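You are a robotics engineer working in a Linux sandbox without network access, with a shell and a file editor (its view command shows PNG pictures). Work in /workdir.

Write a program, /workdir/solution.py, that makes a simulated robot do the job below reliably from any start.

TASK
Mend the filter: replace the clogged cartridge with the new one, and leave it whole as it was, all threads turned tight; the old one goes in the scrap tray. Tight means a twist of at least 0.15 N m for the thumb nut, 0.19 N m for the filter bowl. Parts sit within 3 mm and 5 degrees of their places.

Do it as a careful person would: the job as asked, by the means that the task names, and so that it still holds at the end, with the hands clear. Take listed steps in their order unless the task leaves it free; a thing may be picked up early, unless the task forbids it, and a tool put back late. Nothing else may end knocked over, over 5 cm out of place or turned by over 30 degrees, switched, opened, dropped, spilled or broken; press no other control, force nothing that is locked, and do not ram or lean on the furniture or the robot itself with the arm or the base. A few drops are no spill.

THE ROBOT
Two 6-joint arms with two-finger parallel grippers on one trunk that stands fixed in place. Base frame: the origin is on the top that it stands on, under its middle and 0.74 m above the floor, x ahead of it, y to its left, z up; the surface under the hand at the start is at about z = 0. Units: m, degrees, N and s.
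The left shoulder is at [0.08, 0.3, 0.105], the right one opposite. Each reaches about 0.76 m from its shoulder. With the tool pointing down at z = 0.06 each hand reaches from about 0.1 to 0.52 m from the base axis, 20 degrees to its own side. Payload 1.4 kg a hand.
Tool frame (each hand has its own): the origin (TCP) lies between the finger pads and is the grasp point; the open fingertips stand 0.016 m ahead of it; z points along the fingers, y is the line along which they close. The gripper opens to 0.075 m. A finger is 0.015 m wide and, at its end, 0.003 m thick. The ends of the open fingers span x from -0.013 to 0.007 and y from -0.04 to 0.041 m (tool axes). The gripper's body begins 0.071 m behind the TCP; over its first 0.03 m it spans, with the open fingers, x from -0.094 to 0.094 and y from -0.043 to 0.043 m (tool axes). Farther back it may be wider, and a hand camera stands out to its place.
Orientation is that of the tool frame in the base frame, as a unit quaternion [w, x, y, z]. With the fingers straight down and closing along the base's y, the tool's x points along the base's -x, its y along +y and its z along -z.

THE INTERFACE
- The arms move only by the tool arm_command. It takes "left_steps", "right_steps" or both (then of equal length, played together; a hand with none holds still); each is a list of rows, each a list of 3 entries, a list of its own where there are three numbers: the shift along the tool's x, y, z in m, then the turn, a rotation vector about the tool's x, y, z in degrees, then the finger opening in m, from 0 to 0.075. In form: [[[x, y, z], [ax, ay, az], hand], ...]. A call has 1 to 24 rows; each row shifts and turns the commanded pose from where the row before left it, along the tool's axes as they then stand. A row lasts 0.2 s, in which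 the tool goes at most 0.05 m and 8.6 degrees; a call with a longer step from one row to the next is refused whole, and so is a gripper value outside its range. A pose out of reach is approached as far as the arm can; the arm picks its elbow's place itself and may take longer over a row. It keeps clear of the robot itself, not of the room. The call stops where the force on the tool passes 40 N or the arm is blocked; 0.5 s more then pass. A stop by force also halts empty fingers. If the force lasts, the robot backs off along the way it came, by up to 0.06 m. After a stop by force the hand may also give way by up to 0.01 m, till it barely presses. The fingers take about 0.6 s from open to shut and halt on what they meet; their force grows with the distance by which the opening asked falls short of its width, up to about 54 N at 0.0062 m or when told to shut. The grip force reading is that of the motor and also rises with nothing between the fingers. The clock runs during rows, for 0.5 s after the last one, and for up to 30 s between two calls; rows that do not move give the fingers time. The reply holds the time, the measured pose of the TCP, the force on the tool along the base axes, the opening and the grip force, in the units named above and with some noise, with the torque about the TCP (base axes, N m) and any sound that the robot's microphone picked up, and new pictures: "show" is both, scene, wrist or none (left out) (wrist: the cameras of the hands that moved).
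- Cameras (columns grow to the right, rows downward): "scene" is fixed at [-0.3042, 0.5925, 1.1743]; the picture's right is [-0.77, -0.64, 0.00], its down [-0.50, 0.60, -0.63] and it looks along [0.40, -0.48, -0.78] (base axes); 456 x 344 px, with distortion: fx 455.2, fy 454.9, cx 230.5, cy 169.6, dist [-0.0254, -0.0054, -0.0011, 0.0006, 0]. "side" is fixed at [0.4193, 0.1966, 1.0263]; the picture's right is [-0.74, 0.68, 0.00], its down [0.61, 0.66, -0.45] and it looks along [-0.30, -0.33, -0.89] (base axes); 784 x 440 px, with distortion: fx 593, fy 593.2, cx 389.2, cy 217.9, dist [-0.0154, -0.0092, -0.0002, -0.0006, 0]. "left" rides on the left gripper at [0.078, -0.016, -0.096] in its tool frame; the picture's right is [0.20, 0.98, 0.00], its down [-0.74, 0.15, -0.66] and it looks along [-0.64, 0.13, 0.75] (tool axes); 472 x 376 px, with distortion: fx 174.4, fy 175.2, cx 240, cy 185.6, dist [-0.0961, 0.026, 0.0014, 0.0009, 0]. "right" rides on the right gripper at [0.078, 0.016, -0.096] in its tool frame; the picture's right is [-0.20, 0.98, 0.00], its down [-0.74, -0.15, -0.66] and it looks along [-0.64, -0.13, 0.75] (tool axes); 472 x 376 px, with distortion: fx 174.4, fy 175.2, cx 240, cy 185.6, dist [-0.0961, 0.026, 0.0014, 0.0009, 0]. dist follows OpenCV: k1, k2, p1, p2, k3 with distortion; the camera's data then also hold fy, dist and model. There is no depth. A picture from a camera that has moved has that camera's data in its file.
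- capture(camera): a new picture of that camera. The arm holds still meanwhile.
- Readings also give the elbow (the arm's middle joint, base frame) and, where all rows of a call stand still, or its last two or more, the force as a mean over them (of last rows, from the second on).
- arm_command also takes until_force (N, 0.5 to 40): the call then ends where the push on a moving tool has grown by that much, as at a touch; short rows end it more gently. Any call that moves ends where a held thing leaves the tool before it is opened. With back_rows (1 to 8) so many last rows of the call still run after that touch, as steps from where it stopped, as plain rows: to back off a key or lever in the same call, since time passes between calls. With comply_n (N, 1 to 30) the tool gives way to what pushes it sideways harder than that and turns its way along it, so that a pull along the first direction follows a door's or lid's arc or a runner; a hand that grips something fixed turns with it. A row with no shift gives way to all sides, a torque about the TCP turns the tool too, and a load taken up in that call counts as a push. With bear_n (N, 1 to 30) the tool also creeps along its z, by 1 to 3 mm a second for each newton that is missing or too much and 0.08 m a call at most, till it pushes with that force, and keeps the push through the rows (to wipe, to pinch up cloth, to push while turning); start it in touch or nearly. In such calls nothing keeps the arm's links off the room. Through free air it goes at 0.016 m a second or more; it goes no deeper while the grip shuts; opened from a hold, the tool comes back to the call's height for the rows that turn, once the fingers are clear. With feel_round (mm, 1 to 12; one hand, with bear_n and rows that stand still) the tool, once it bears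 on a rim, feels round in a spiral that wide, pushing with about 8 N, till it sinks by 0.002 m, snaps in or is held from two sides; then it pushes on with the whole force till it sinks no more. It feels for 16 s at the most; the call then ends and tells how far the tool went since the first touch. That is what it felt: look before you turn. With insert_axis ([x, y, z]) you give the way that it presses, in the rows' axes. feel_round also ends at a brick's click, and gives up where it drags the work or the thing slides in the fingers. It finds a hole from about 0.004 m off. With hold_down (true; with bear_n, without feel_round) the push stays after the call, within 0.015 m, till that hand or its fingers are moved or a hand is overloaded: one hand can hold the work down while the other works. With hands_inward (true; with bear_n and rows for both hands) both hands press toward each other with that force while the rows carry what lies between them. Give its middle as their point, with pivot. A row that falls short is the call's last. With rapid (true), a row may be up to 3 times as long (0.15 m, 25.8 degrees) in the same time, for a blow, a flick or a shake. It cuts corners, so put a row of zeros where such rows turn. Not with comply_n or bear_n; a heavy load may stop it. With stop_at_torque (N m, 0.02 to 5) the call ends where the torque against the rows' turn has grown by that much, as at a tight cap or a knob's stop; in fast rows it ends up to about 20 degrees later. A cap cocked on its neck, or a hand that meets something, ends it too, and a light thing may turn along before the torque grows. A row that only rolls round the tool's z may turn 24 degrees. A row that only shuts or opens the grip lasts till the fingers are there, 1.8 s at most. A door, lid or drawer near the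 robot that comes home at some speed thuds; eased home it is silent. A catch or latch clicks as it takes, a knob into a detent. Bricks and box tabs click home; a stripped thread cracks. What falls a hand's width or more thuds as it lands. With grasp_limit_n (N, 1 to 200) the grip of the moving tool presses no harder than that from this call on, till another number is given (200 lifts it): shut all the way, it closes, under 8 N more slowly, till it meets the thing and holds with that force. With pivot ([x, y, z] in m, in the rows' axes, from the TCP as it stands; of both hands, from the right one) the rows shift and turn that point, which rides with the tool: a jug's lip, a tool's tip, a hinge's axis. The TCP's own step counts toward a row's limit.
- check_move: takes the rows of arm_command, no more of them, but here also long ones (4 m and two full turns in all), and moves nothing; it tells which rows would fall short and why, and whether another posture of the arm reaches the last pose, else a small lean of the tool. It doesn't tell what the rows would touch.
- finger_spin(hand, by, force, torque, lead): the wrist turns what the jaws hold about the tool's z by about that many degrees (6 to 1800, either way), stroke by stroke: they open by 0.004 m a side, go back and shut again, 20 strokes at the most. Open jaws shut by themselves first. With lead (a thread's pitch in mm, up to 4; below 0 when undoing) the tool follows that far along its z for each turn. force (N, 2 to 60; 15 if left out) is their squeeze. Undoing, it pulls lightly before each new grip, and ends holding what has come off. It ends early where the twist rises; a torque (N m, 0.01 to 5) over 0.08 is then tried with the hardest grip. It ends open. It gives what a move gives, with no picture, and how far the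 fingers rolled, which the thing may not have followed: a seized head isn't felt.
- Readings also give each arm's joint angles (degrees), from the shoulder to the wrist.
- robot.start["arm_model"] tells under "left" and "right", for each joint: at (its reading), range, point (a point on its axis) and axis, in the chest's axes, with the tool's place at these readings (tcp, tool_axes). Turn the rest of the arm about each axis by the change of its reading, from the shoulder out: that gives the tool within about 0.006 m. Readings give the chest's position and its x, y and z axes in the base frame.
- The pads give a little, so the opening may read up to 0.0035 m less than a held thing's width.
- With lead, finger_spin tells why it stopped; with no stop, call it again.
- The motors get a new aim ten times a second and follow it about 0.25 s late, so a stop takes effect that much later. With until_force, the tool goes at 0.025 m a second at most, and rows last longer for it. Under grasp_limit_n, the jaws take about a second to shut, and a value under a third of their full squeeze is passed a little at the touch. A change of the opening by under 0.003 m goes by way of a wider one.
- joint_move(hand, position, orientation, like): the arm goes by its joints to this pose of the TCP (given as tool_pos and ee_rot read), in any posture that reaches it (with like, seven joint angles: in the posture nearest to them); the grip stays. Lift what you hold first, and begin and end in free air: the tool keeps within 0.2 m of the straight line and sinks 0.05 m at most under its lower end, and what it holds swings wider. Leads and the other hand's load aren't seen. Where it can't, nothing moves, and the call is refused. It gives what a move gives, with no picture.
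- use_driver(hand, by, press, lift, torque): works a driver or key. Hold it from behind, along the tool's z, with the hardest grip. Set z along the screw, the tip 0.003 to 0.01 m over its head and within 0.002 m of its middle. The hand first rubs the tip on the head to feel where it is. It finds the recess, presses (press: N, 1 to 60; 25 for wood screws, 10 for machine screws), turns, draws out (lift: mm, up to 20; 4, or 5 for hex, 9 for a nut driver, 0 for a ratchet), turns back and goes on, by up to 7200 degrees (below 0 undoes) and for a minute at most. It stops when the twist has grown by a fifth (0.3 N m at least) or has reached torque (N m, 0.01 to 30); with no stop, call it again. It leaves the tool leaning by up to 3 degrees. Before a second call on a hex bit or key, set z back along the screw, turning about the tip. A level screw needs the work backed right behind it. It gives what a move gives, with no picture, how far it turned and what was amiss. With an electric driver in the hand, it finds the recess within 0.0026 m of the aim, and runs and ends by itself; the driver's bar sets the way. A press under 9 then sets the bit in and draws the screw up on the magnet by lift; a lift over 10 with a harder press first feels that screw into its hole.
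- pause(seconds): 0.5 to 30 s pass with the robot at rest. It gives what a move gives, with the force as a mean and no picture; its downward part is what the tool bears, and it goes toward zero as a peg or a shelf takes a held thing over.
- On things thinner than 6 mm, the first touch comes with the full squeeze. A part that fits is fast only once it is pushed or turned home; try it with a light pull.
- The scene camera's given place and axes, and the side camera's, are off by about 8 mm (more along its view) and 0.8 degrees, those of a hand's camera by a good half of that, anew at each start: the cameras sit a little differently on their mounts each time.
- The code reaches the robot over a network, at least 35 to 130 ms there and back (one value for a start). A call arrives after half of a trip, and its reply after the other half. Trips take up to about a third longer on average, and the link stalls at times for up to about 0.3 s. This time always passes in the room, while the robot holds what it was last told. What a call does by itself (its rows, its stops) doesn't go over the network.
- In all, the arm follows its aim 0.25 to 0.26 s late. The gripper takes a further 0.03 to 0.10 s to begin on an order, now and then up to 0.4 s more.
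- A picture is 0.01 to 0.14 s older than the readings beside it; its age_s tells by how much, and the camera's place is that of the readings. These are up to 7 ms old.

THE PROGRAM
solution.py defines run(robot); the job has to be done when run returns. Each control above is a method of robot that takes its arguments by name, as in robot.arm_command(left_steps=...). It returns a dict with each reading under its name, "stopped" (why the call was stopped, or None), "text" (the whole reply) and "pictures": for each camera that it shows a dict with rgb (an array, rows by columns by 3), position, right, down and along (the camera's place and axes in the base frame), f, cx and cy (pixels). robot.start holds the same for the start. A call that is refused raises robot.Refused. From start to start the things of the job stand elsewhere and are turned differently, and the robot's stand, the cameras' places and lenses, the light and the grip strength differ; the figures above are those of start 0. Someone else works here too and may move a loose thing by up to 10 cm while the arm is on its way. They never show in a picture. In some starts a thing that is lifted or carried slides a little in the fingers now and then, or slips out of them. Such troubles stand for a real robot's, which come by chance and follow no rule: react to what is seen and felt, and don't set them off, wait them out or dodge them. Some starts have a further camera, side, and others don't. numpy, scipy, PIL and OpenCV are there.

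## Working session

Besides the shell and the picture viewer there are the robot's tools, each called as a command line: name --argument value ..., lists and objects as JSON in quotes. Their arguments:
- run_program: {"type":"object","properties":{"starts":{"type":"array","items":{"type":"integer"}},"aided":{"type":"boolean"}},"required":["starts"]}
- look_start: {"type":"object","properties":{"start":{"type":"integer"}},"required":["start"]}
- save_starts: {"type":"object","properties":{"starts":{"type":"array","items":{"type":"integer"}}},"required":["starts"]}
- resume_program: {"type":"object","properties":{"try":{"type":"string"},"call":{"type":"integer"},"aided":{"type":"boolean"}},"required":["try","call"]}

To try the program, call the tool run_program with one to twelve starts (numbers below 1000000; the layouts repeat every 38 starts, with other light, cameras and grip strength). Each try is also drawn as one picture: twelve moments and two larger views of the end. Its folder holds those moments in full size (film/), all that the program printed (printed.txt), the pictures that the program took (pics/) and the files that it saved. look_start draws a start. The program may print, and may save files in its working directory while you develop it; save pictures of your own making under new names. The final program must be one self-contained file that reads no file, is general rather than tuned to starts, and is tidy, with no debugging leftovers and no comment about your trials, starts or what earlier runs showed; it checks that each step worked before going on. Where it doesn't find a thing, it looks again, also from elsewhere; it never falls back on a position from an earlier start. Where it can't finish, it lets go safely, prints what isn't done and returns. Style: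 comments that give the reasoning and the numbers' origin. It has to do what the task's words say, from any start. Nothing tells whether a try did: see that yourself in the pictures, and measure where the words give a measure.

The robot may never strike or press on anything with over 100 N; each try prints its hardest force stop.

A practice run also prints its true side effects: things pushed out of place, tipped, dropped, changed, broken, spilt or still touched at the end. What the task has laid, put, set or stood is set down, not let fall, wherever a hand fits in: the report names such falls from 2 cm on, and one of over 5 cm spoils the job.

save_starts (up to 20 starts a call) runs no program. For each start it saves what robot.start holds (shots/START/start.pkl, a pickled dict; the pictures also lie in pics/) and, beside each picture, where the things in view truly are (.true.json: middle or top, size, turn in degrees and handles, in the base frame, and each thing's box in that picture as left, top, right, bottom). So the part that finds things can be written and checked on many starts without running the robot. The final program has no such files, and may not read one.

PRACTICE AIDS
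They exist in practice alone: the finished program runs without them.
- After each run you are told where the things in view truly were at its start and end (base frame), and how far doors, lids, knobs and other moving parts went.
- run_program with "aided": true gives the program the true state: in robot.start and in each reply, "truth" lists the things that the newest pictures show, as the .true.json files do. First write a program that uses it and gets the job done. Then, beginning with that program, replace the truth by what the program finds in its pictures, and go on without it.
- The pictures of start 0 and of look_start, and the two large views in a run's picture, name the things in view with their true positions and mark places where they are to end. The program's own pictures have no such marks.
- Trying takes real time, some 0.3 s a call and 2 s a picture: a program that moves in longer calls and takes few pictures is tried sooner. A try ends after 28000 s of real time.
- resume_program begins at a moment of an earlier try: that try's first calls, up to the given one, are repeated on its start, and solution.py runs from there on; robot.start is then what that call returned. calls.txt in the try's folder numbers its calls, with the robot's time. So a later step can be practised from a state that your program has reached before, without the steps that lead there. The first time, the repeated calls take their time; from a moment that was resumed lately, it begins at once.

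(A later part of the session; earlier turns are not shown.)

```bash
cd /workdir && wc -l src/*.py && cat build.sh && cat src/a_geometry.py src/b_vision.py
```

```text
  155 src/a_geometry.py
  265 src/b_vision.py
  375 src/c_arm.py
  564 src/d_job.py
 1359 total
#!/bin/sh
cd /workdir; cat src/a_geometry.py src/b_vision.py src/c_arm.py src/d_job.py > sol.py; python -c "import sol"
from collections import namedtuple
from contextlib import suppress
from itertools import product

import cv2
import numpy as np
from numpy.linalg import inv, norm
from scipy.spatial.transform import Rotation


class Unfinished(Exception):
    """The job cannot go on."""


class Mishap(Exception):
    """A step went wrong in a way that a fresh look and another go can mend."""


def rotation(vector):
    return Rotation.from_rotvec(vector).as_matrix()


def turn_of(matrix):
    return Rotation.from_matrix(matrix).as_rotvec()


def about_y(degrees):
    return rotation([0, np.radians(degrees), 0])


def about_z(degrees):
    return rotation([0, 0, np.radians(degrees)])


def pose(turn=np.eye(3), place=(0, 0, 0)):
    T = np.eye(4)
    T[:3, :3], T[:3, 3] = turn, place
    return T


def shift(x, y, z):
    return pose(place=(x, y, z))


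def twist(six):
    return pose(rotation(six[3:]), six[:3])


def untwist(T):
    return np.r_[T[:3, 3], turn_of(T[:3, :3])]


def apply(T, points):
    return points @ T[:3, :3].T + T[:3, 3]


def bearing(vector):
    return np.degrees(np.arctan2(vector[1], vector[0]))


def spread(*sigmas):
    return np.diag(np.square(np.hstack(sigmas)))


def ring(radius, z, count=40):
    angles = np.arange(count) * 2 * np.pi / count
    return np.c_[radius * np.cos(angles), radius * np.sin(angles), np.full(count, z)]


def cylinder(radius, bottom, top, count=40):
    return np.r_[ring(radius, bottom, count), ring(radius, top, count)]


def box(xs, ys, zs):
    return np.array([[x, y, z] for x in xs for y in ys for z in zs])


DOWN = np.diag([-1.0, 1.0, -1.0])
WIDE = 0.075
TIP, PAD = 0.016, 0.010
FREE = TIP - PAD + 0.015
PLATE, PLATE_TOP = (0.085, 0.0548), 0.00725
NECK_TOP, SHOULDER, STUD_TOP = 0.052, 0.095, 0.106
TRAY_FLOOR, TRAY_RIM = 0.004, 0.035
SAFE = 0.15


def filter_model():
    arc = np.radians(np.linspace(0, 90, 4))
    corner = 0.0054 * np.array([[np.cos(a) * np.cos(b), np.cos(a) * np.sin(b), np.sin(a)] for a in arc for b in arc])
    block = np.concatenate([(corner + [0.0324, 0.0287, 0.012]) * signs for signs in box((-1, 1), (-1, 1), (-1, 1))])
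    model = [(cylinder(0.0275, 0.042, 0.126), None), (block + [0, 0, 0.0246], "warm")]
    for sign in (-1, 1):
        for radius, near, far, count in ((0.009, 0.0378, 0.0483, 6), (0.00624, 0.0483, 0.068, 20)):
            model.append((cylinder(radius, sign * near, sign * far, count)[:, [2, 0, 1]] + [0, 0, 0.0253], "warm"))
    for screw in box((-0.0781, 0.0781), (-0.048, 0.048), [0]):
        model.append((cylinder(0.0039, PLATE_TOP, 0.0089, 16) + screw, "warm"))
    return model + [(box((-PLATE[0], PLATE[0]), (-PLATE[1], PLATE[1]), (0, PLATE_TOP)), "blue")]


FILTER = filter_model()

FINGER = np.array([[-58.8, 2.9, -43], [-5.55, -0.5, 16], [6.9, 3.06, 16], [7.15, 7.4, -9.7], [7.3, 23.2, -48]]) / 1000


def gripper_solids(opening):
    tip = box((-0.006, 0.0075), (0, 0.003), [0.019])
    middle = box((-0.029, 0.0075), (0, 0.0076), [-0.0097])
    root = box((-0.063, 0.0075), (0, 0.028), (-0.048, -0.068))
    fingers = [(piece + [0, opening / 2, 0]) * [1, sign, 1]
               for sign in (-1, 1) for piece in (np.r_[tip, middle], np.r_[middle, root])]
    return fingers + [box((-0.06, 0.009), (-0.068, 0.068), (-0.064, -0.09)),
                      box((-0.08, 0.02), (-0.06, 0.06), (-0.08, -0.13))]


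def gripper_hull(opening):
    outer = opening / 2
    return np.r_[box([0], (-outer - 0.003, outer + 0.003), [TIP]),
                 box((-0.03, 0.007), (-outer - 0.008, 0, outer + 0.008), [-0.01]),
                 box((-0.06, 0.007), (-outer - 0.025, 0, outer + 0.025), [-0.048]),
                 box(np.linspace(-0.094, 0.094, 7), (-0.043, 0, 0.043), [-0.071]),
                 box((-0.094, 0.11), (-0.043, 0, 0.043), [-0.11]), cylinder(0.05, -0.16, -0.21, 6)]


def held_at(height, lean=0):
    return pose(about_y(-lean) @ DOWN, (0, 0, height)) @ shift(0, 0, -PAD)


def upright(T):
    return T[2, 2] > 0.5


Thread = namedtuple("Thread", "pitch twist")


class Part:
    def __init__(self, name, radius, height, width, hold, squeeze, seat, entry, thread=None, colour="grey", band=None):
        self.name, self.radius, self.height, self.width = name, radius, height, width
        self.hold, self.squeeze, self.seat, self.entry, self.thread = hold, squeeze, seat, entry, thread
        self.colour, self.band, self.clear = colour, band or height, band is not None
        self.opening = min(WIDE, width + 0.03)
        self.solid = cylinder(radius, 0, height, 20)
        if self.clear:
            self.model = [(cylinder(width / 2 - 0.001, band, height), None), (cylinder(radius, 0, band), "dark")]
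            self.core = ring(0.92 * radius, 0, 16)
        else:
            self.model = [(cylinder(radius, 0, height), "red" if colour == "red" else "dull")]
            self.core = cylinder(0.7 * radius, -0.4 * height, 0.4 * height, 8)
        self.flip = pose(about_y(180), (0, 0, height))
        self.pose, self.level, self.top_known = None, seat, thread is not None

    def middle(self, T=None):
        return apply(self.pose if T is None else T, np.array([0, 0, self.height / 2]))


Fit = namedtuple("Fit", "x information quality count")


class View:
    def __init__(self, picture, mat=None):
        self.lens = picture
        axes = np.array([picture["right"], picture["down"], picture["along"]]).T
        self.pose = pose(Rotation.from_matrix(axes).as_matrix(), picture["position"])
        rgb = picture["rgb"].astype(np.float32)
        red, green, blue = rgb.transpose(2, 0, 1)
        self.hidden = np.zeros(red.shape, np.uint8)
        logs = np.log(cv2.GaussianBlur(rgb, (0, 0), 1) + 6)
        self.mat = self.mat_colour(logs) if mat is None else mat
        balanced = np.float32(rgb * np.exp(self.mat.mean() - self.mat + [-0.13, 0, 0.13]))
        self.channel = {"blue": -red, "warm": red - blue, "red": red - green, "dark": -rgb.mean(2),
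                        "dull": -np.ptp(balanced, axis=2) - balanced.mean(2) / 2}
        logs = logs - self.mat
        warmth, redness = logs[..., 0] - logs[..., 2], logs[..., 0] - logs[..., 1]
        light = logs.mean(2)
        self.colour = {"mat": (abs(warmth) < 0.1) & (light > -0.9), "blue": warmth < -0.12, "red": redness > 0.5,
                       "grey": (warmth > 0.1) & (redness < 0.65) & (light < -0.15)}

    def mat_colour(self, logs):
        samples, seen = self.sample(logs, box(np.arange(0.1, 0.4, 0.01), np.arange(-0.5, 0.5, 0.01), [0]))
        samples = samples[seen]
        warmth = samples[:, 0] - samples[:, 2]
        return np.median(samples[abs(warmth - np.percentile(warmth, 20)) < 0.08], 0)

    def pixels(self, points):
        lens = self.lens
        depth = np.maximum(points[..., 2], 1e-4)
        x, y = points[..., 0] / depth, points[..., 1] / depth
        k1, k2, p1, p2, k3 = lens["dist"]
        r2 = np.minimum(x * x + y * y, 9)
        k = 1 + r2 * (k1 + r2 * (k2 + r2 * k3))
        return np.stack([lens["f"] * (x * k + 2 * p1 * x * y + p2 * (r2 + 2 * x * x)) + lens["cx"],
                         lens["fy"] * (y * k + p1 * (r2 + 2 * y * y) + 2 * p2 * x * y) + lens["cy"]], -1)

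    @staticmethod
    def lookup(image, uv, hidden):
        size = np.array(hidden.shape[::-1])
        column, row = np.moveaxis(np.clip(uv + 0.5, 0, size - 1).astype(int), -1, 0)
        return image[row, column], ((uv > 3) & (uv < size - 4)).all(-1) & (hidden[row, column] == 0)

    def sample(self, image, points):
        local = apply(inv(self.pose), points)
        values, seen = self.lookup(image, self.pixels(local), self.hidden)
        return values, seen & (local[..., 2] > 0.4 * norm(local, axis=-1))

    def shows(self, colour, points):
        values, seen = self.sample(self.colour[colour], points)
        return values & seen

    def outline(self, corners, step=2.0):
        corners = corners[corners[:, 2] > 0.01]
        if len(corners) < 3:
            return np.zeros((0, 3)), np.zeros((0, 3))
        hull = corners[cv2.convexHull(np.float32(corners[:, :2] / corners[:, 2:]), returnPoints=False)[:, 0]]
        sides = np.roll(hull, -1, 0) - hull
        lengths = np.minimum(norm(self.pixels(hull + sides) - self.pixels(hull), axis=1), 500) + 1e-9
        ends = np.r_[0, np.cumsum(lengths)]
        along = np.arange(step / 2, ends[-1], step)
        side = np.searchsorted(ends, along) - 1
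        return hull[side] + sides[side] * ((along - ends[side]) / lengths[side])[:, None], sides[side]

    def normals(self, points, directions):
        uv = self.pixels(points)
        normals = (self.pixels(points + directions * 0.01) - uv)[:, ::-1] * [1, -1]
        return uv, normals / (norm(normals, axis=1, keepdims=True) + 1e-12)

    def paint(self, mask, outline):
        if len(outline) > 2:
            polygon = np.int32(np.clip(self.pixels(outline), -2000, 2000) * 16)
            cv2.fillPoly(mask, [polygon], 1, shift=4)
            cv2.polylines(mask, [polygon], True, 1, 4, shift=4)

    def hide(self, T, solids):
        for solid in solids:
            self.paint(self.hidden, self.outline(apply(T, solid), 4.0)[0])

    def edges(self, channel, uv, normals, reach):
        steps = np.arange(-reach - 1.5, reach + 1.51, 0.5)
        across = normals[:, ::-1] * [1, -1]
        grid = (uv[:, None, None] + steps[:, None, None] * normals[:, None, None]
                + np.array([-1, 0, 1])[:, None] * across[:, None, None])
        grid = np.float32(grid).reshape(len(uv), -1, 2)
        profile = cv2.remap(self.channel[channel], grid[..., 0], grid[..., 1], cv2.INTER_CUBIC,
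                            borderMode=cv2.BORDER_REPLICATE).reshape(len(uv), -1, 3).mean(2)
        fall = (profile[:, :-4] + 1.5 * profile[:, 1:-3] - 1.5 * profile[:, 3:-1] - profile[:, 4:]) / 2.5
        before, here, after, steps = fall[:, :-2], fall[:, 1:-1], fall[:, 2:], steps[3:-3]
        peaks = here * (here >= before) * (here >= after)
        best = np.arange(len(uv)), np.argmax(peaks * np.exp(-0.5 * (steps / reach) ** 2), 1)
        curve = np.minimum(before[best] - 2 * here[best] + after[best], -1e-6)
        offsets = steps[best[1]] + np.clip(0.25 * (before[best] - after[best]) / curve, -0.25, 0.25)
        return uv + normals * offsets[:, None], peaks[best]

    def tracer(self, model):
        def trace(T, reach):
            hidden, found = self.hidden.copy(), []
            for solid, channel in model:
                points, directions = self.outline(apply(T, solid))
                if channel and len(points):
                    uv, normals = self.normals(points, directions)
                    seen = self.lookup(hidden, uv, hidden)[1]
                    if seen.any():
                        found.append((apply(inv(T), points[seen]), normals[seen],
                                      *self.edges(channel, uv[seen], normals[seen], reach)))
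                self.paint(hidden, points)
            return [np.concatenate(column) for column in zip(*found)]
        return trace

    def finger_tracer(self, opening):
        points, directions = [], []
        for sign in (-1, 1):
            corner = (FINGER + [0, opening / 2, 0]) * [1, sign, 1]
            for a, b, first, last, count in ((0, 1, 0.22, 0.82, 24), (2, 3, 0.2, 0.7, 8), (3, 4, 0.1, 0.88, 28)):
                points += [corner[a] + t * (corner[b] - corner[a]) for t in np.linspace(first, last, count)]
                directions += [(corner[b] - corner[a]) * sign] * count
        points, directions = np.array(points), np.array(directions)

        def trace(T, reach):
            uv, normals = self.normals(apply(T, points), directions @ T[:3, :3].T)
            return points, normals, *self.edges("dark", uv, normals, reach)
        return trace

    def fit(self, trace, place, prior, reaches, start=None):
        stiffness = inv(prior)
        x = np.zeros(len(prior)) if start is None else start
        for reach in reaches:
            found = trace(place(x), reach)
            if not found or len(found[0]) < 10:
                return Fit(x, 0 * prior, 0.0, 0)
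            points, normals, uv, strength = found
            sure = np.clip((strength - 3) / 10, 0, 1)

            def misses(x):
                return ((self.pixels(apply(place(x), points)) - uv) * normals).sum(1)

            for tolerance in (0.5 * reach, 0.25 * reach, 0.25 * reach):
                miss = misses(x)
                slope = np.array([misses(x + 1e-5 * unit) - miss for unit in np.eye(len(x))]).T / 1e-5
                weight = sure / (1 + (miss / tolerance) ** 2)
                information = slope.T @ (slope * weight[:, None])
                x = x - np.linalg.solve(information + stiffness, slope.T @ (weight * miss) + stiffness @ x)
        return Fit(x, information, np.mean((abs(misses(x)) < 0.8) * sure), len(points))

    def best_fit(self, trace, place, prior, reaches, tries, enough):
        random, fits = np.random.default_rng(0), []
        for start in [np.zeros(len(prior)), *random.multivariate_normal(np.zeros(len(prior)), prior, tries - 1)]:
            fits.append(self.fit(trace, place, prior, reaches, start))
            if fits[-1].quality > enough:
                break
        return max(fits, key=lambda fit: fit.quality)

    def fit_part(self, part, T, prior, reaches=(5, 3, 2, 2)):
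        def place(x):
            return pose(rotation(x[3:]) @ T[:3, :3], T[:3, 3] + x[:3])

        to_camera = inv(self.pose)
        fit = self.fit(self.tracer(part.model), lambda x: to_camera @ place(x), prior, reaches)
        return place(fit.x), fit

    def spot_plate(self):
        cell = 0.004
        xs, ys = np.arange(0, 0.64, cell), np.arange(-0.56, 0.56, cell)
        blue = np.float32(self.shows("blue", box(xs, ys, [0.007]))).reshape(len(xs), len(ys))
        around = np.arange(-30, 31) * cell
        guesses = []
        for yaw in range(0, 180, 10):
            x, y, _ = abs(box(around, around, [0]) @ about_z(yaw)).T
            beyond = np.maximum(x - PLATE[0], y - PLATE[1])
            kernel = (beyond < 0) * ((x > 0.038) | (y > 0.034)) - 1.0 * (beyond > 0.004) * (beyond < 0.02)
            score = cv2.filter2D(blue, -1, np.float32(kernel / (kernel > 0).sum()).reshape(len(around), -1))
            i, j = np.unravel_index(score.argmax(), score.shape)
            guesses.append((score[i, j], xs[i], ys[j], np.radians(yaw)))
        return max(guesses)

    def spot_part(self, part, turns, grid):
        def share(points, unseen):
            values, seen = self.sample(self.colour[part.colour], points)
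            return np.where(seen, values, unseen).mean(1)

        grid = grid + [0, 0, part.band / 2 if upright(turns[0]) else part.radius]
        spots = []
        for turn in turns:
            core = part.core @ turn.T
            places = grid[share(grid[:, None] + core[::5], 0) > 0.2]
            rays = places - self.pose[:3, 3]
            across = np.cross(rays, [1e-6, 0, 1])
            sideways = [way / norm(way, axis=1, keepdims=True) for way in (across, np.cross(rays, across))]
            ways = ring(1, 0, 12)[:, :2] @ np.stack(sideways, 1)
            along = ways @ turn[:, 2:]
            extent = part.band / 2 * abs(along) + part.radius * np.sqrt(abs(1 - along ** 2))
            score = share(places[:, None] + core, 0.4) - share(places[:, None] + ways * (extent + 0.008), 0.3)
            spots += [(score[k], places[k], turn) for k in np.flatnonzero(score > 0.45)]
        spots.sort(key=lambda spot: -spot[0])
        guesses = []
        while spots and len(guesses) < 6:
            score, place, turn = spots[0]
            guesses.append((score, pose(turn, place) @ shift(0, 0, -part.band / 2)))
            spots = [spot for spot in spots
                     if norm(spot[1] - place) > 2 * part.radius or abs(spot[2][:, 2] @ turn[:, 2]) < 0.8]
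        return guesses

    def wall_contrast(self, part, T):
        wall = cylinder(part.width / 2, part.band, part.height)
        points, directions = self.outline(apply(inv(self.pose) @ T, wall))
        beyond = apply(inv(T) @ self.pose, points)[:, 2] > part.band + 0.01
        uv, normals = self.normals(points[beyond], directions[beyond])
        seen = self.lookup(self.hidden, uv, self.hidden)[1]
        if seen.sum() < 10:
            return 0
        return np.median(np.maximum(*[self.edges("dark", uv[seen], sign * normals[seen], 2)[1] for sign in (1, -1)]))


class Table:
    CELL = 0.005
    XS, YS = np.arange(-0.25, 0.8, CELL), np.arange(-0.85, 0.85, CELL)

    def __init__(self):
        self.cells = box(self.XS, self.YS, [0]).reshape(len(self.XS), len(self.YS), 3)
        self.bare = np.zeros(self.cells.shape[:2], bool)
        self.low = self.bare.copy()

    def patches(self, view, colour):
        rays = view.pose[:3, 3] - self.cells
        shown = view.shows(colour, self.cells) & (rays[..., 2] > 0.4 * norm(rays, axis=-1))
        shown = cv2.morphologyEx(np.uint8(shown), cv2.MORPH_OPEN, np.ones((3, 3)))
        _, labels, stats, _ = cv2.connectedComponentsWithStats(shown, connectivity=4)
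        return (labels > 0) & (stats[labels, cv2.CC_STAT_AREA] * self.CELL ** 2 > 0.008)

    def note(self, view):
        mat, red = self.patches(view, "mat"), self.patches(view, "red")
        self.bare = (self.bare | mat) & ~red
        self.low |= mat | red

    def within(self, place, radius):
        return norm(self.cells[..., :2] - place[:2], axis=-1) < radius

    def read(self, layer, points):
        index = np.int32((points[:, :2] - self.cells[0, 0, :2]) / self.CELL + 0.5)
        return layer[tuple(np.clip(index, 0, np.array(layer.shape) - 1).T)]

    def depth(self, mask):
        return cv2.distanceTransform(np.pad(np.uint8(mask), 1), cv2.DIST_L2, 5)[1:-1, 1:-1] * self.CELL

    def tray_in(self, view):
        floor = view.shows("red", self.cells) & view.shows("red", self.cells + [0, 0, TRAY_RIM])
        depth = self.depth(cv2.morphologyEx(np.uint8(floor), cv2.MORPH_CLOSE, np.ones((3, 3))))
        middle = self.cells[depth > depth.max() - 0.003]
        return depth.max(), middle[norm(middle - middle.mean(0), axis=1).argmin()] + [0, 0, TRAY_FLOOR]

    def gauge(self, pillars):
        known = np.any([self.within(place, radius + 0.015) for place, radius, _ in pillars], 0)
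        low, bare = (self.depth(mask | known) - self.depth(~(mask | known)) for mask in (self.low, self.bare))

        def room(points):
            z = points[:, 2]
            gaps = [self.read(low, points) + z / 6, np.maximum(self.read(bare, points), z - TRAY_RIM)]
            gaps += [np.maximum(norm(points[:, :2] - place[:2], axis=1) - radius, z - top)
                     for place, radius, top in pillars]
            return np.min(gaps[0]), np.min(gaps)
        return room
```

```bash
cd /workdir && cat src/c_arm.py
```

```text
class Chain:
    MOVING = [0, 1, 3, 4, 5, 6]

    def __init__(self, start, side):
        model, chest = start["arm_model"][side], np.array(start["chest position"])
        self.home_angles, self.limits, axes = (np.array(model[key])[self.MOVING] for key in ("at", "range", "axis"))
        self.axes = axes / norm(axes, axis=1, keepdims=True)
        self.points = np.array(model["point"])[self.MOVING] + chest
        self.home = pose(Rotation.from_matrix(np.array(model["tool_axes"]).T).as_matrix(), model["tcp"] + chest)
        self.base = self.points[0, :2]

    def forward(self, angles):
        T, axes, points = np.eye(4), [], []
        turns = rotation(self.axes * np.radians(angles - self.home_angles)[:, None])
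        for turn, axis, point in zip(turns, self.axes, self.points):
            axes.append(T[:3, :3] @ axis)
            points.append(apply(T, point))
            T = T @ pose(turn, point - turn @ point)
        T = T @ self.home
        return T, np.c_[np.cross(axes, T[:3, 3] - points), axes].T

    def inverse(self, T, angles=None):
        if angles is None:
            azimuth, _, _, _, spin = self.split(T)
            angles = np.array([azimuth * np.sign(self.axes[0, 2]), 0, 100, 80, 90, spin * np.sign(self.axes[5, 2])])
        scale = np.array([1, 1, 1, 0.2, 0.2, 0.2])
        for _ in range(25):
            now, jacobian = self.forward(angles)
            miss = scale * np.r_[T[:3, 3] - now[:3, 3], turn_of(T[:3, :3] @ now[:3, :3].T)]
            if norm(miss) < 3e-4:
                return angles, np.min([angles - self.limits[:, 0], self.limits[:, 1] - angles])
            jacobian *= scale[:, None]
            step = np.degrees(jacobian.T @ np.linalg.solve(jacobian @ jacobian.T + 1e-5 * np.eye(6), miss))
            angles = angles + step * min(1, 25 / abs(step).max())
        return angles, -np.inf

    def split(self, T):
        out = T[:2, 3] - self.base
        turn = about_z(-bearing(out)) @ T[:3, :3] @ DOWN
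        hinge = np.cross([0, 0, 1], turn[:, 2])
        tilt = hinge * np.arccos(np.clip(turn[2, 2], -1, 1)) / max(norm(hinge), 1e-9)
        return bearing(out), norm(out), T[2, 3], tilt, np.degrees(turn_of(rotation(-tilt) @ turn)[2])

    def join(self, azimuth, radius, z, tilt, spin):
        place = about_z(azimuth) @ [radius, 0, z] + [*self.base, 0]
        return pose(about_z(azimuth) @ rotation(tilt) @ about_z(spin) @ DOWN, place)


class Belief:
    OFFSETS = np.radians([0.35, 0.3, 0.55, 2.8, 1.2, 2.2])
    LOCAL = np.r_[[0.0012] * 3, np.radians([0.35] * 3)]

    def __init__(self):
        self.state = np.zeros(27)
        self.cov = spread(0.04, 0.04, 0.15, *[self.OFFSETS, self.LOCAL] * 2)

    def filter_pose(self, state=None):
        x, y, yaw = (self.state if state is None else state)[:3]
        return pose(rotation([0, 0, yaw]), (x, y, 0))

    def axis(self, z):
        return np.r_[self.state[:2], z]


class Hand:
    GIVE = np.array([0, 0.13, 0, 0.88, 1.3, 0])
    WEIGHT = np.array([0, 0, -10.0])

    def __init__(self, robot, side, belief):
        self.robot, self.side, self.belief = robot, side, belief
        self.sign = 1 if side == "left" else -1
        first = 3 if side == "left" else 15
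        self.offsets, self.local = slice(first, first + 6), slice(first + 6, first + 12)
        self.chain = Chain(robot.start, side)
        self.home_slope = self.chain.forward(self.chain.home_angles)[1][:3]
        foot = self.chain.points[0]
        self.stand = pose(about_y(-0.97), foot - about_y(-0.97) @ foot)
        self.take(robot.start)
        self.aim, self.fixed_at, self.fixes = self.reading, self.angles, 0
        self.camera = self.mat = self.held = None
        self.camera_quality = -1
        self.opening, self.squeeze = WIDE, None
        self.grip, self.slant, self.taken, self.slid = held_at(FREE), np.eye(4), None, 0

    def take(self, reply):
        w, x, y, z = reply[self.side + "_ee_rot"]
        self.reading = pose(Rotation.from_quat([x, y, z, w]).as_matrix(), reply[self.side + "_tool_pos"])
        self.angles = np.array(reply[self.side + "_joint angles"])[Chain.MOVING]
        self.gap = reply[self.side + "_opening"]
        self.torque = np.dot(reply[self.side + "_ft_torque"], -self.reading[:3, 2])
        self.reply = reply

    def nearness(self, angles):
        return np.exp(-0.5 * (norm(angles - self.fixed_at) / 25) ** 2)

    def error(self, angles, state):
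        T, jacobian = self.chain.forward(angles)
        load = jacobian.T @ np.r_[self.WEIGHT, np.cross(-0.1 * T[:3, 2], self.WEIGHT)]
        bent = self.chain.forward(angles + np.degrees(state[self.offsets]) + self.GIVE * load)[0]
        bent[:3, 3] -= self.home_slope @ state[self.offsets]
        return inv(T) @ self.stand @ bent @ shift(0.0017, 0, 0) @ twist(state[self.local] * self.nearness(angles))

    def tool(self, state=None):
        return self.reading @ self.error(self.angles, self.belief.state if state is None else state)

    def point(self):
        return (self.tool() @ inv(self.grip))[:3, 3]

    def load(self):
        return inv(self.grip) @ self.slant

    def plan(self, T):
        aim, angles = T, None
        for _ in range(2):
            angles, _ = self.chain.inverse(aim, angles)
            aim = T @ inv(self.error(angles, self.belief.state))
        return aim, self.chain.inverse(aim, angles)[1]

    def reaches(self, T, margin=1.5):
        return self.plan(T)[1] > margin

    def stretch(self, point):
        return 100 * np.maximum(norm(point[..., :2] - self.chain.base, axis=-1) - 0.33, 0)

    def at(self, point, grip, spin=0, lean=0):
        return pose(about_z(bearing(point[:2] - self.chain.base)) @ about_y(-lean) @ about_z(spin), point) @ grip

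    def least_lean(self, point, grip, spin=0):
        for lean in range(0, 60, 2):
            if self.reaches(self.at(point, grip, spin, lean)):
                return lean
        raise Mishap(f"the {self.side} arm cannot reach {np.round(point, 2)}")

    def over(self, point, spin=0):
        return self.at(point, self.grip, spin, self.least_lean(point, self.grip, spin))

    def steps(self, rows):
        return [[row[:3].tolist(), np.degrees(row[3:]).tolist(), self.opening] for row in rows]

    def send(self, rows, **options):
        if self.squeeze:
            options["grasp_limit_n"] = self.squeeze
        stopped = None
        while rows and not stopped:
            try:
                self.take(self.robot.arm_command(**{self.side + "_steps": self.steps(rows[:24])}, **options))
                rows, stopped = rows[24:], self.reply["stopped"]
            except self.robot.Refused as refusal:
                stopped = str(refusal)
        behind = norm((self.reading - self.aim)[:3, 3]) > 0.025
        if stopped or (behind and norm(self.reply[self.side + "_contact_force"]) < 15):
            self.aim = self.reading
        if self.held and (self.gap < self.held.width - 0.005 or "left the tool" in (stopped or "")):
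            part, self.held = self.held, None
            raise Mishap(f"the {part.name} left the fingers")
        if stopped and "torque grew" not in stopped:
            raise Mishap(stopped)
        if behind and not stopped:
            raise Mishap(f"the {self.side} arm was held back")
        return stopped

    def rows_through(self, aims):
        return [untwist(inv(a) @ b) for a, b in zip([self.aim] + aims, aims)]

    def follow(self, aims, **options):
        rows, self.aim = self.rows_through(aims), aims[-1]
        return self.send(rows, **options)

    def feasible(self, aim):
        azimuth = bearing(aim[:2, 3] - self.chain.base)
        for lean in range(0, 30):
            leaning = pose(about_z(azimuth) @ about_y(-lean) @ about_z(-azimuth) @ aim[:3, :3], aim[:3, 3])
            if self.chain.inverse(leaning)[1] > 0.5:
                return leaning
        return aim

    def path(self, start, T, step):
        goal = self.plan(T)[0]
        first, last = self.chain.split(start), self.chain.split(goal)
        whole = untwist(inv(start) @ goal)
        count = int(max(norm(whole[:3]) / step, np.degrees(norm(whole[3:])) / 8)) + 1
        while count < 100:
            aims = [self.feasible(self.chain.join(*[a + (b - a) * k / count for a, b in zip(first, last)]))
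                    for k in range(1, count + 1)]
            rows = np.array([untwist(inv(a) @ b) for a, b in zip([start] + aims, aims)])
            excess = max(norm(rows[:, :3], axis=1).max() / 0.045, np.degrees(norm(rows[:, 3:], axis=1).max()) / 8.5)
            if excess < 1:
                return aims
            count = int(count * excess) + 1
        raise Mishap(f"the {self.side} arm has no smooth way")

    def go(self, T, step=0.025, **options):
        self.follow(self.path(self.aim, T, step), **options)

    def has_way(self, point, spin):
        aims = [self.aim]
        try:
            for T in self.route(point, spin) + [self.at(point, self.grip, spin)]:
                aims += self.path(aims[-1], T, 0.04)
        except Mishap:
            return False
        rows = self.rows_through([aims[int(k)] for k in np.linspace(1, len(aims) - 1, 24)])
        return "fall short" not in self.robot.check_move(**{self.side + "_steps": self.steps(rows)})["text"]

    def settle(self, tolerance=0.001, tries=6):
        pressed = 0
        for _ in range(tries):
            miss = untwist(inv(self.reading) @ self.aim)
            if pressed > 0.007 or (norm(miss[:3]) < tolerance and np.degrees(norm(miss[3:])) < 1.5):
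                break
            self.send([np.clip(miss * np.r_[1, 1, 1, 0.4, 0.4, 0.4], -0.02, 0.02)])
            pressed += self.reading[2, 3] - self.aim[2, 3]

    def creep(self, T, step=0.0025):
        first, goal = self.aim, self.plan(T)[0]
        whole = untwist(inv(first) @ goal)
        count = int(norm(whole[:3]) / step) + 1
        for k in range(1, count + 1):
            astray = np.clip((self.reading - self.aim)[:2, 3], -0.002, 0.002)
            self.aim = shift(*0.8 * astray, 0) @ self.aim
            self.follow([first @ twist(whole * k / count)])
            if self.reading[2, 3] - self.aim[2, 3] > 0.0075:
                break

    def roll(self, point, to, rate, lean=0, rise=0.0, **options):
        spin = self.chain.split(self.aim @ inv(self.reading) @ self.tool())[4]
        count = max(int(np.ceil(abs(to - spin) / rate)), 1)
        while True:
            shares = np.linspace(0, 1, count + 1)
            wanted = [self.at(point + [0, 0, rise * t], self.grip, spin + (to - spin) * t, lean) for t in shares]
            places = np.array([self.plan(T)[0][:3, 3] for T in wanted])
            if abs(to - spin) < 8.5 * count or norm(np.diff(places, axis=0), axis=1).max() < 0.0019:
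                break
            count += 2
        return self.follow([pose(self.aim[:3, :3] @ about_z((spin - to) * t), place)
                            for t, place in zip(shares, places)], **options)

    def spin(self):
        return self.chain.split(self.tool())[4]

    def open(self, opening=WIDE):
        self.held, self.opening = None, opening
        self.send([np.zeros(6)] * 2)

    def free(self):
        self.grip = pose(self.grip[:3, :3], (0, 0, FREE)) @ shift(0, 0, -PAD)

    def ease(self):
        self.follow([shift(0, 0, np.clip(self.reading[2, 3] - self.aim[2, 3] - 0.001, 0, 0.045)) @ self.aim])

    def tip(self, lean):
        load, turn = self.load(), held_at(0, lean)[:3, :3]
        solid = apply(load, self.held.solid) @ turn.T
        self.grip = pose(turn, -np.r_[solid.mean(0)[:2], solid[:, 2].min()])
        self.slant = self.grip @ load

    def shut(self, part):
        self.opening, self.squeeze = 0.0, part.squeeze
        self.send([np.zeros(6)] * 2)
        if abs(self.gap - part.width) > 0.004:
            raise Mishap(f"the fingers missed the {part.name}")
        self.held, self.slant, self.slid = part, np.eye(4), 0
        self.taken = self.load()

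    def station(self, azimuth, radius=0.17, z=0.22, lean=15, spin=0):
        return self.chain.join(self.sign * azimuth, radius, z, np.radians([0, -lean, 0]), spin)

    def rise(self):
        here = self.point()
        if here[2] < SAFE - 0.01:
            self.go(self.over(np.r_[here[:2], SAFE], np.clip(self.spin(), -100, 100)), 0.015)

    def route(self, place, spin):
        here, base, stops = self.point(), self.chain.base, []
        if abs(bearing(here[:2] - base) - bearing(place[:2] - base)) > 15:
            for end, end_spin in ((here, np.clip(self.spin(), -100, 100)), (place, spin)):
                out = end[:2] - base
                stops.append((base + out * np.clip(norm(out), 0.16, 0.2) / norm(out), end_spin))
        return [self.over(np.r_[xy, SAFE], spin) for xy, spin in stops + [(place[:2], spin)]]

    def travel(self, place, spin=0):
        self.rise()
        for T in self.route(place, spin):
            self.go(T)

    def retire(self, azimuth=15):
        self.open()
        self.free()
        self.rise()
        self.go(self.station(self.sign * bearing(self.point()[:2] - self.chain.base), 0.2, 0.2))
        self.go(self.station(azimuth))

    def snap(self):
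        self.send([np.zeros(6)], show="wrist")
        view = View(self.reply["pictures"][self.side], self.mat)
        self.mat = view.mat
        if self.camera_quality < 0.7 and not self.held:
            mount = inv(self.reading) @ view.pose
            fit = view.best_fit(view.finger_tracer(self.gap), lambda x: inv(mount @ twist(x)),
                                spread(0.003, 0.003, 0.006, [0.006] * 3), (10, 8, 5, 3, 2, 2), 25, 0.7)
            if fit.quality > self.camera_quality:
                self.camera, self.camera_quality = mount @ twist(fit.x), fit.quality
        view.hide(inv(self.camera), gripper_solids(self.gap))
        view.pose = self.tool() @ self.camera
        return view

    def fix(self, view, tries=6):
        belief = self.belief
        state, cov = belief.state.copy(), belief.cov.copy()
        near, old_at = self.nearness(self.angles), self.fixed_at
        state[self.local] *= near
        cov[self.local] *= near
        cov[:, self.local] *= near
        cov[self.local, self.local] += (1.2 - near ** 2) * spread(Belief.LOCAL)
        self.fixed_at = self.angles
        expected = inv(belief.filter_pose(state)) @ self.tool(state)

        def deviation(state):
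            return untwist(inv(expected) @ inv(belief.filter_pose(state)) @ self.tool(state))

        slope = np.array([deviation(state + 1e-5 * unit) for unit in np.eye(len(state))]).T / 1e-5
        prior = slope @ cov @ slope.T
        random, fits = np.random.default_rng(self.fixes), []
        for attempt in range(tries):
            start = random.multivariate_normal(np.zeros(6), prior) * (attempt > 0) * 0.8
            fits.append(view.fit(view.tracer(FILTER), lambda x: inv(expected @ twist(x) @ self.camera), prior,
                                 (8, 5, 3, 2, 2) if attempt or not self.fixes else (4, 3, 2, 2), start))
            if fits[-1].quality > 0.7 or fits[-1].count < 60:
                break
        fit = max(fits, key=lambda fit: fit.quality)
        if fit.quality < 0.58 or fit.count < 60 or fit.x @ inv(prior) @ fit.x > 40:
            self.fixed_at = old_at
            return False
        gain = cov @ slope.T @ inv(prior)
        for _ in range(3):
            state += gain @ (fit.x - deviation(state))
        belief.state, belief.cov = state, cov - gain @ (prior - inv(inv(prior) + fit.information)) @ gain.T
        self.fixes += 1
        view.pose = self.tool() @ self.camera
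        return True

    def find_filter(self, view, guess):
        belief = self.belief
        before = belief.state, belief.cov
        belief.state, belief.cov = np.r_[guess[1:], belief.state[3:]], belief.cov + Belief().cov
        if not self.fix(view, 30):
            belief.state, belief.cov = before
        return belief.state is not before[0]

    def feel_held(self, view):
        def fit(start, prior):
            found = view.fit(view.tracer(self.held.model), lambda x: inv(self.camera) @ twist(x) @ start, prior,
                             (5, 3, 2, 2))
            return found.quality, twist(found.x) @ start

        quality, load = fit(self.taken, spread(0.0003, 0.0005, 0.002, 0.008, 0.015, 1e-4))
        if quality < 0.7:
            loose = spread(0.003, 0.0007, 0.003, 0.015, 0.08, 1e-4)
            down = self.tool()[:3, :3].T @ [0, 0, -1] * [1, 0, 1]
            slides = [way * (down + [aside, 0, 0]) for aside in (0, -0.2, 0.2, -0.4, 0.4)
                      for way in np.arange(0, self.held.height - self.held.hold + 0.012, 0.005)]
            better, slid = max((fit(shift(*slide) @ self.taken, loose) for slide in slides), key=lambda f: f[0])
            if better > max(quality + 0.2, 0.7):
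                self.slid += norm((slid - self.taken)[:3, 3])
                quality, load, self.taken = better, slid, slid
        if quality > 0.4:
            self.grip = self.slant @ inv(load)

    def lies_at(self, z):
        held = self.tool() @ inv(self.grip)
        ray = held[:3, 3] - (self.tool() @ self.camera)[:3, 3]
        self.grip = inv(shift(*ray * (z - held[2, 3]) / ray[2]) @ held) @ self.tool()
        self.taken = self.load()
```

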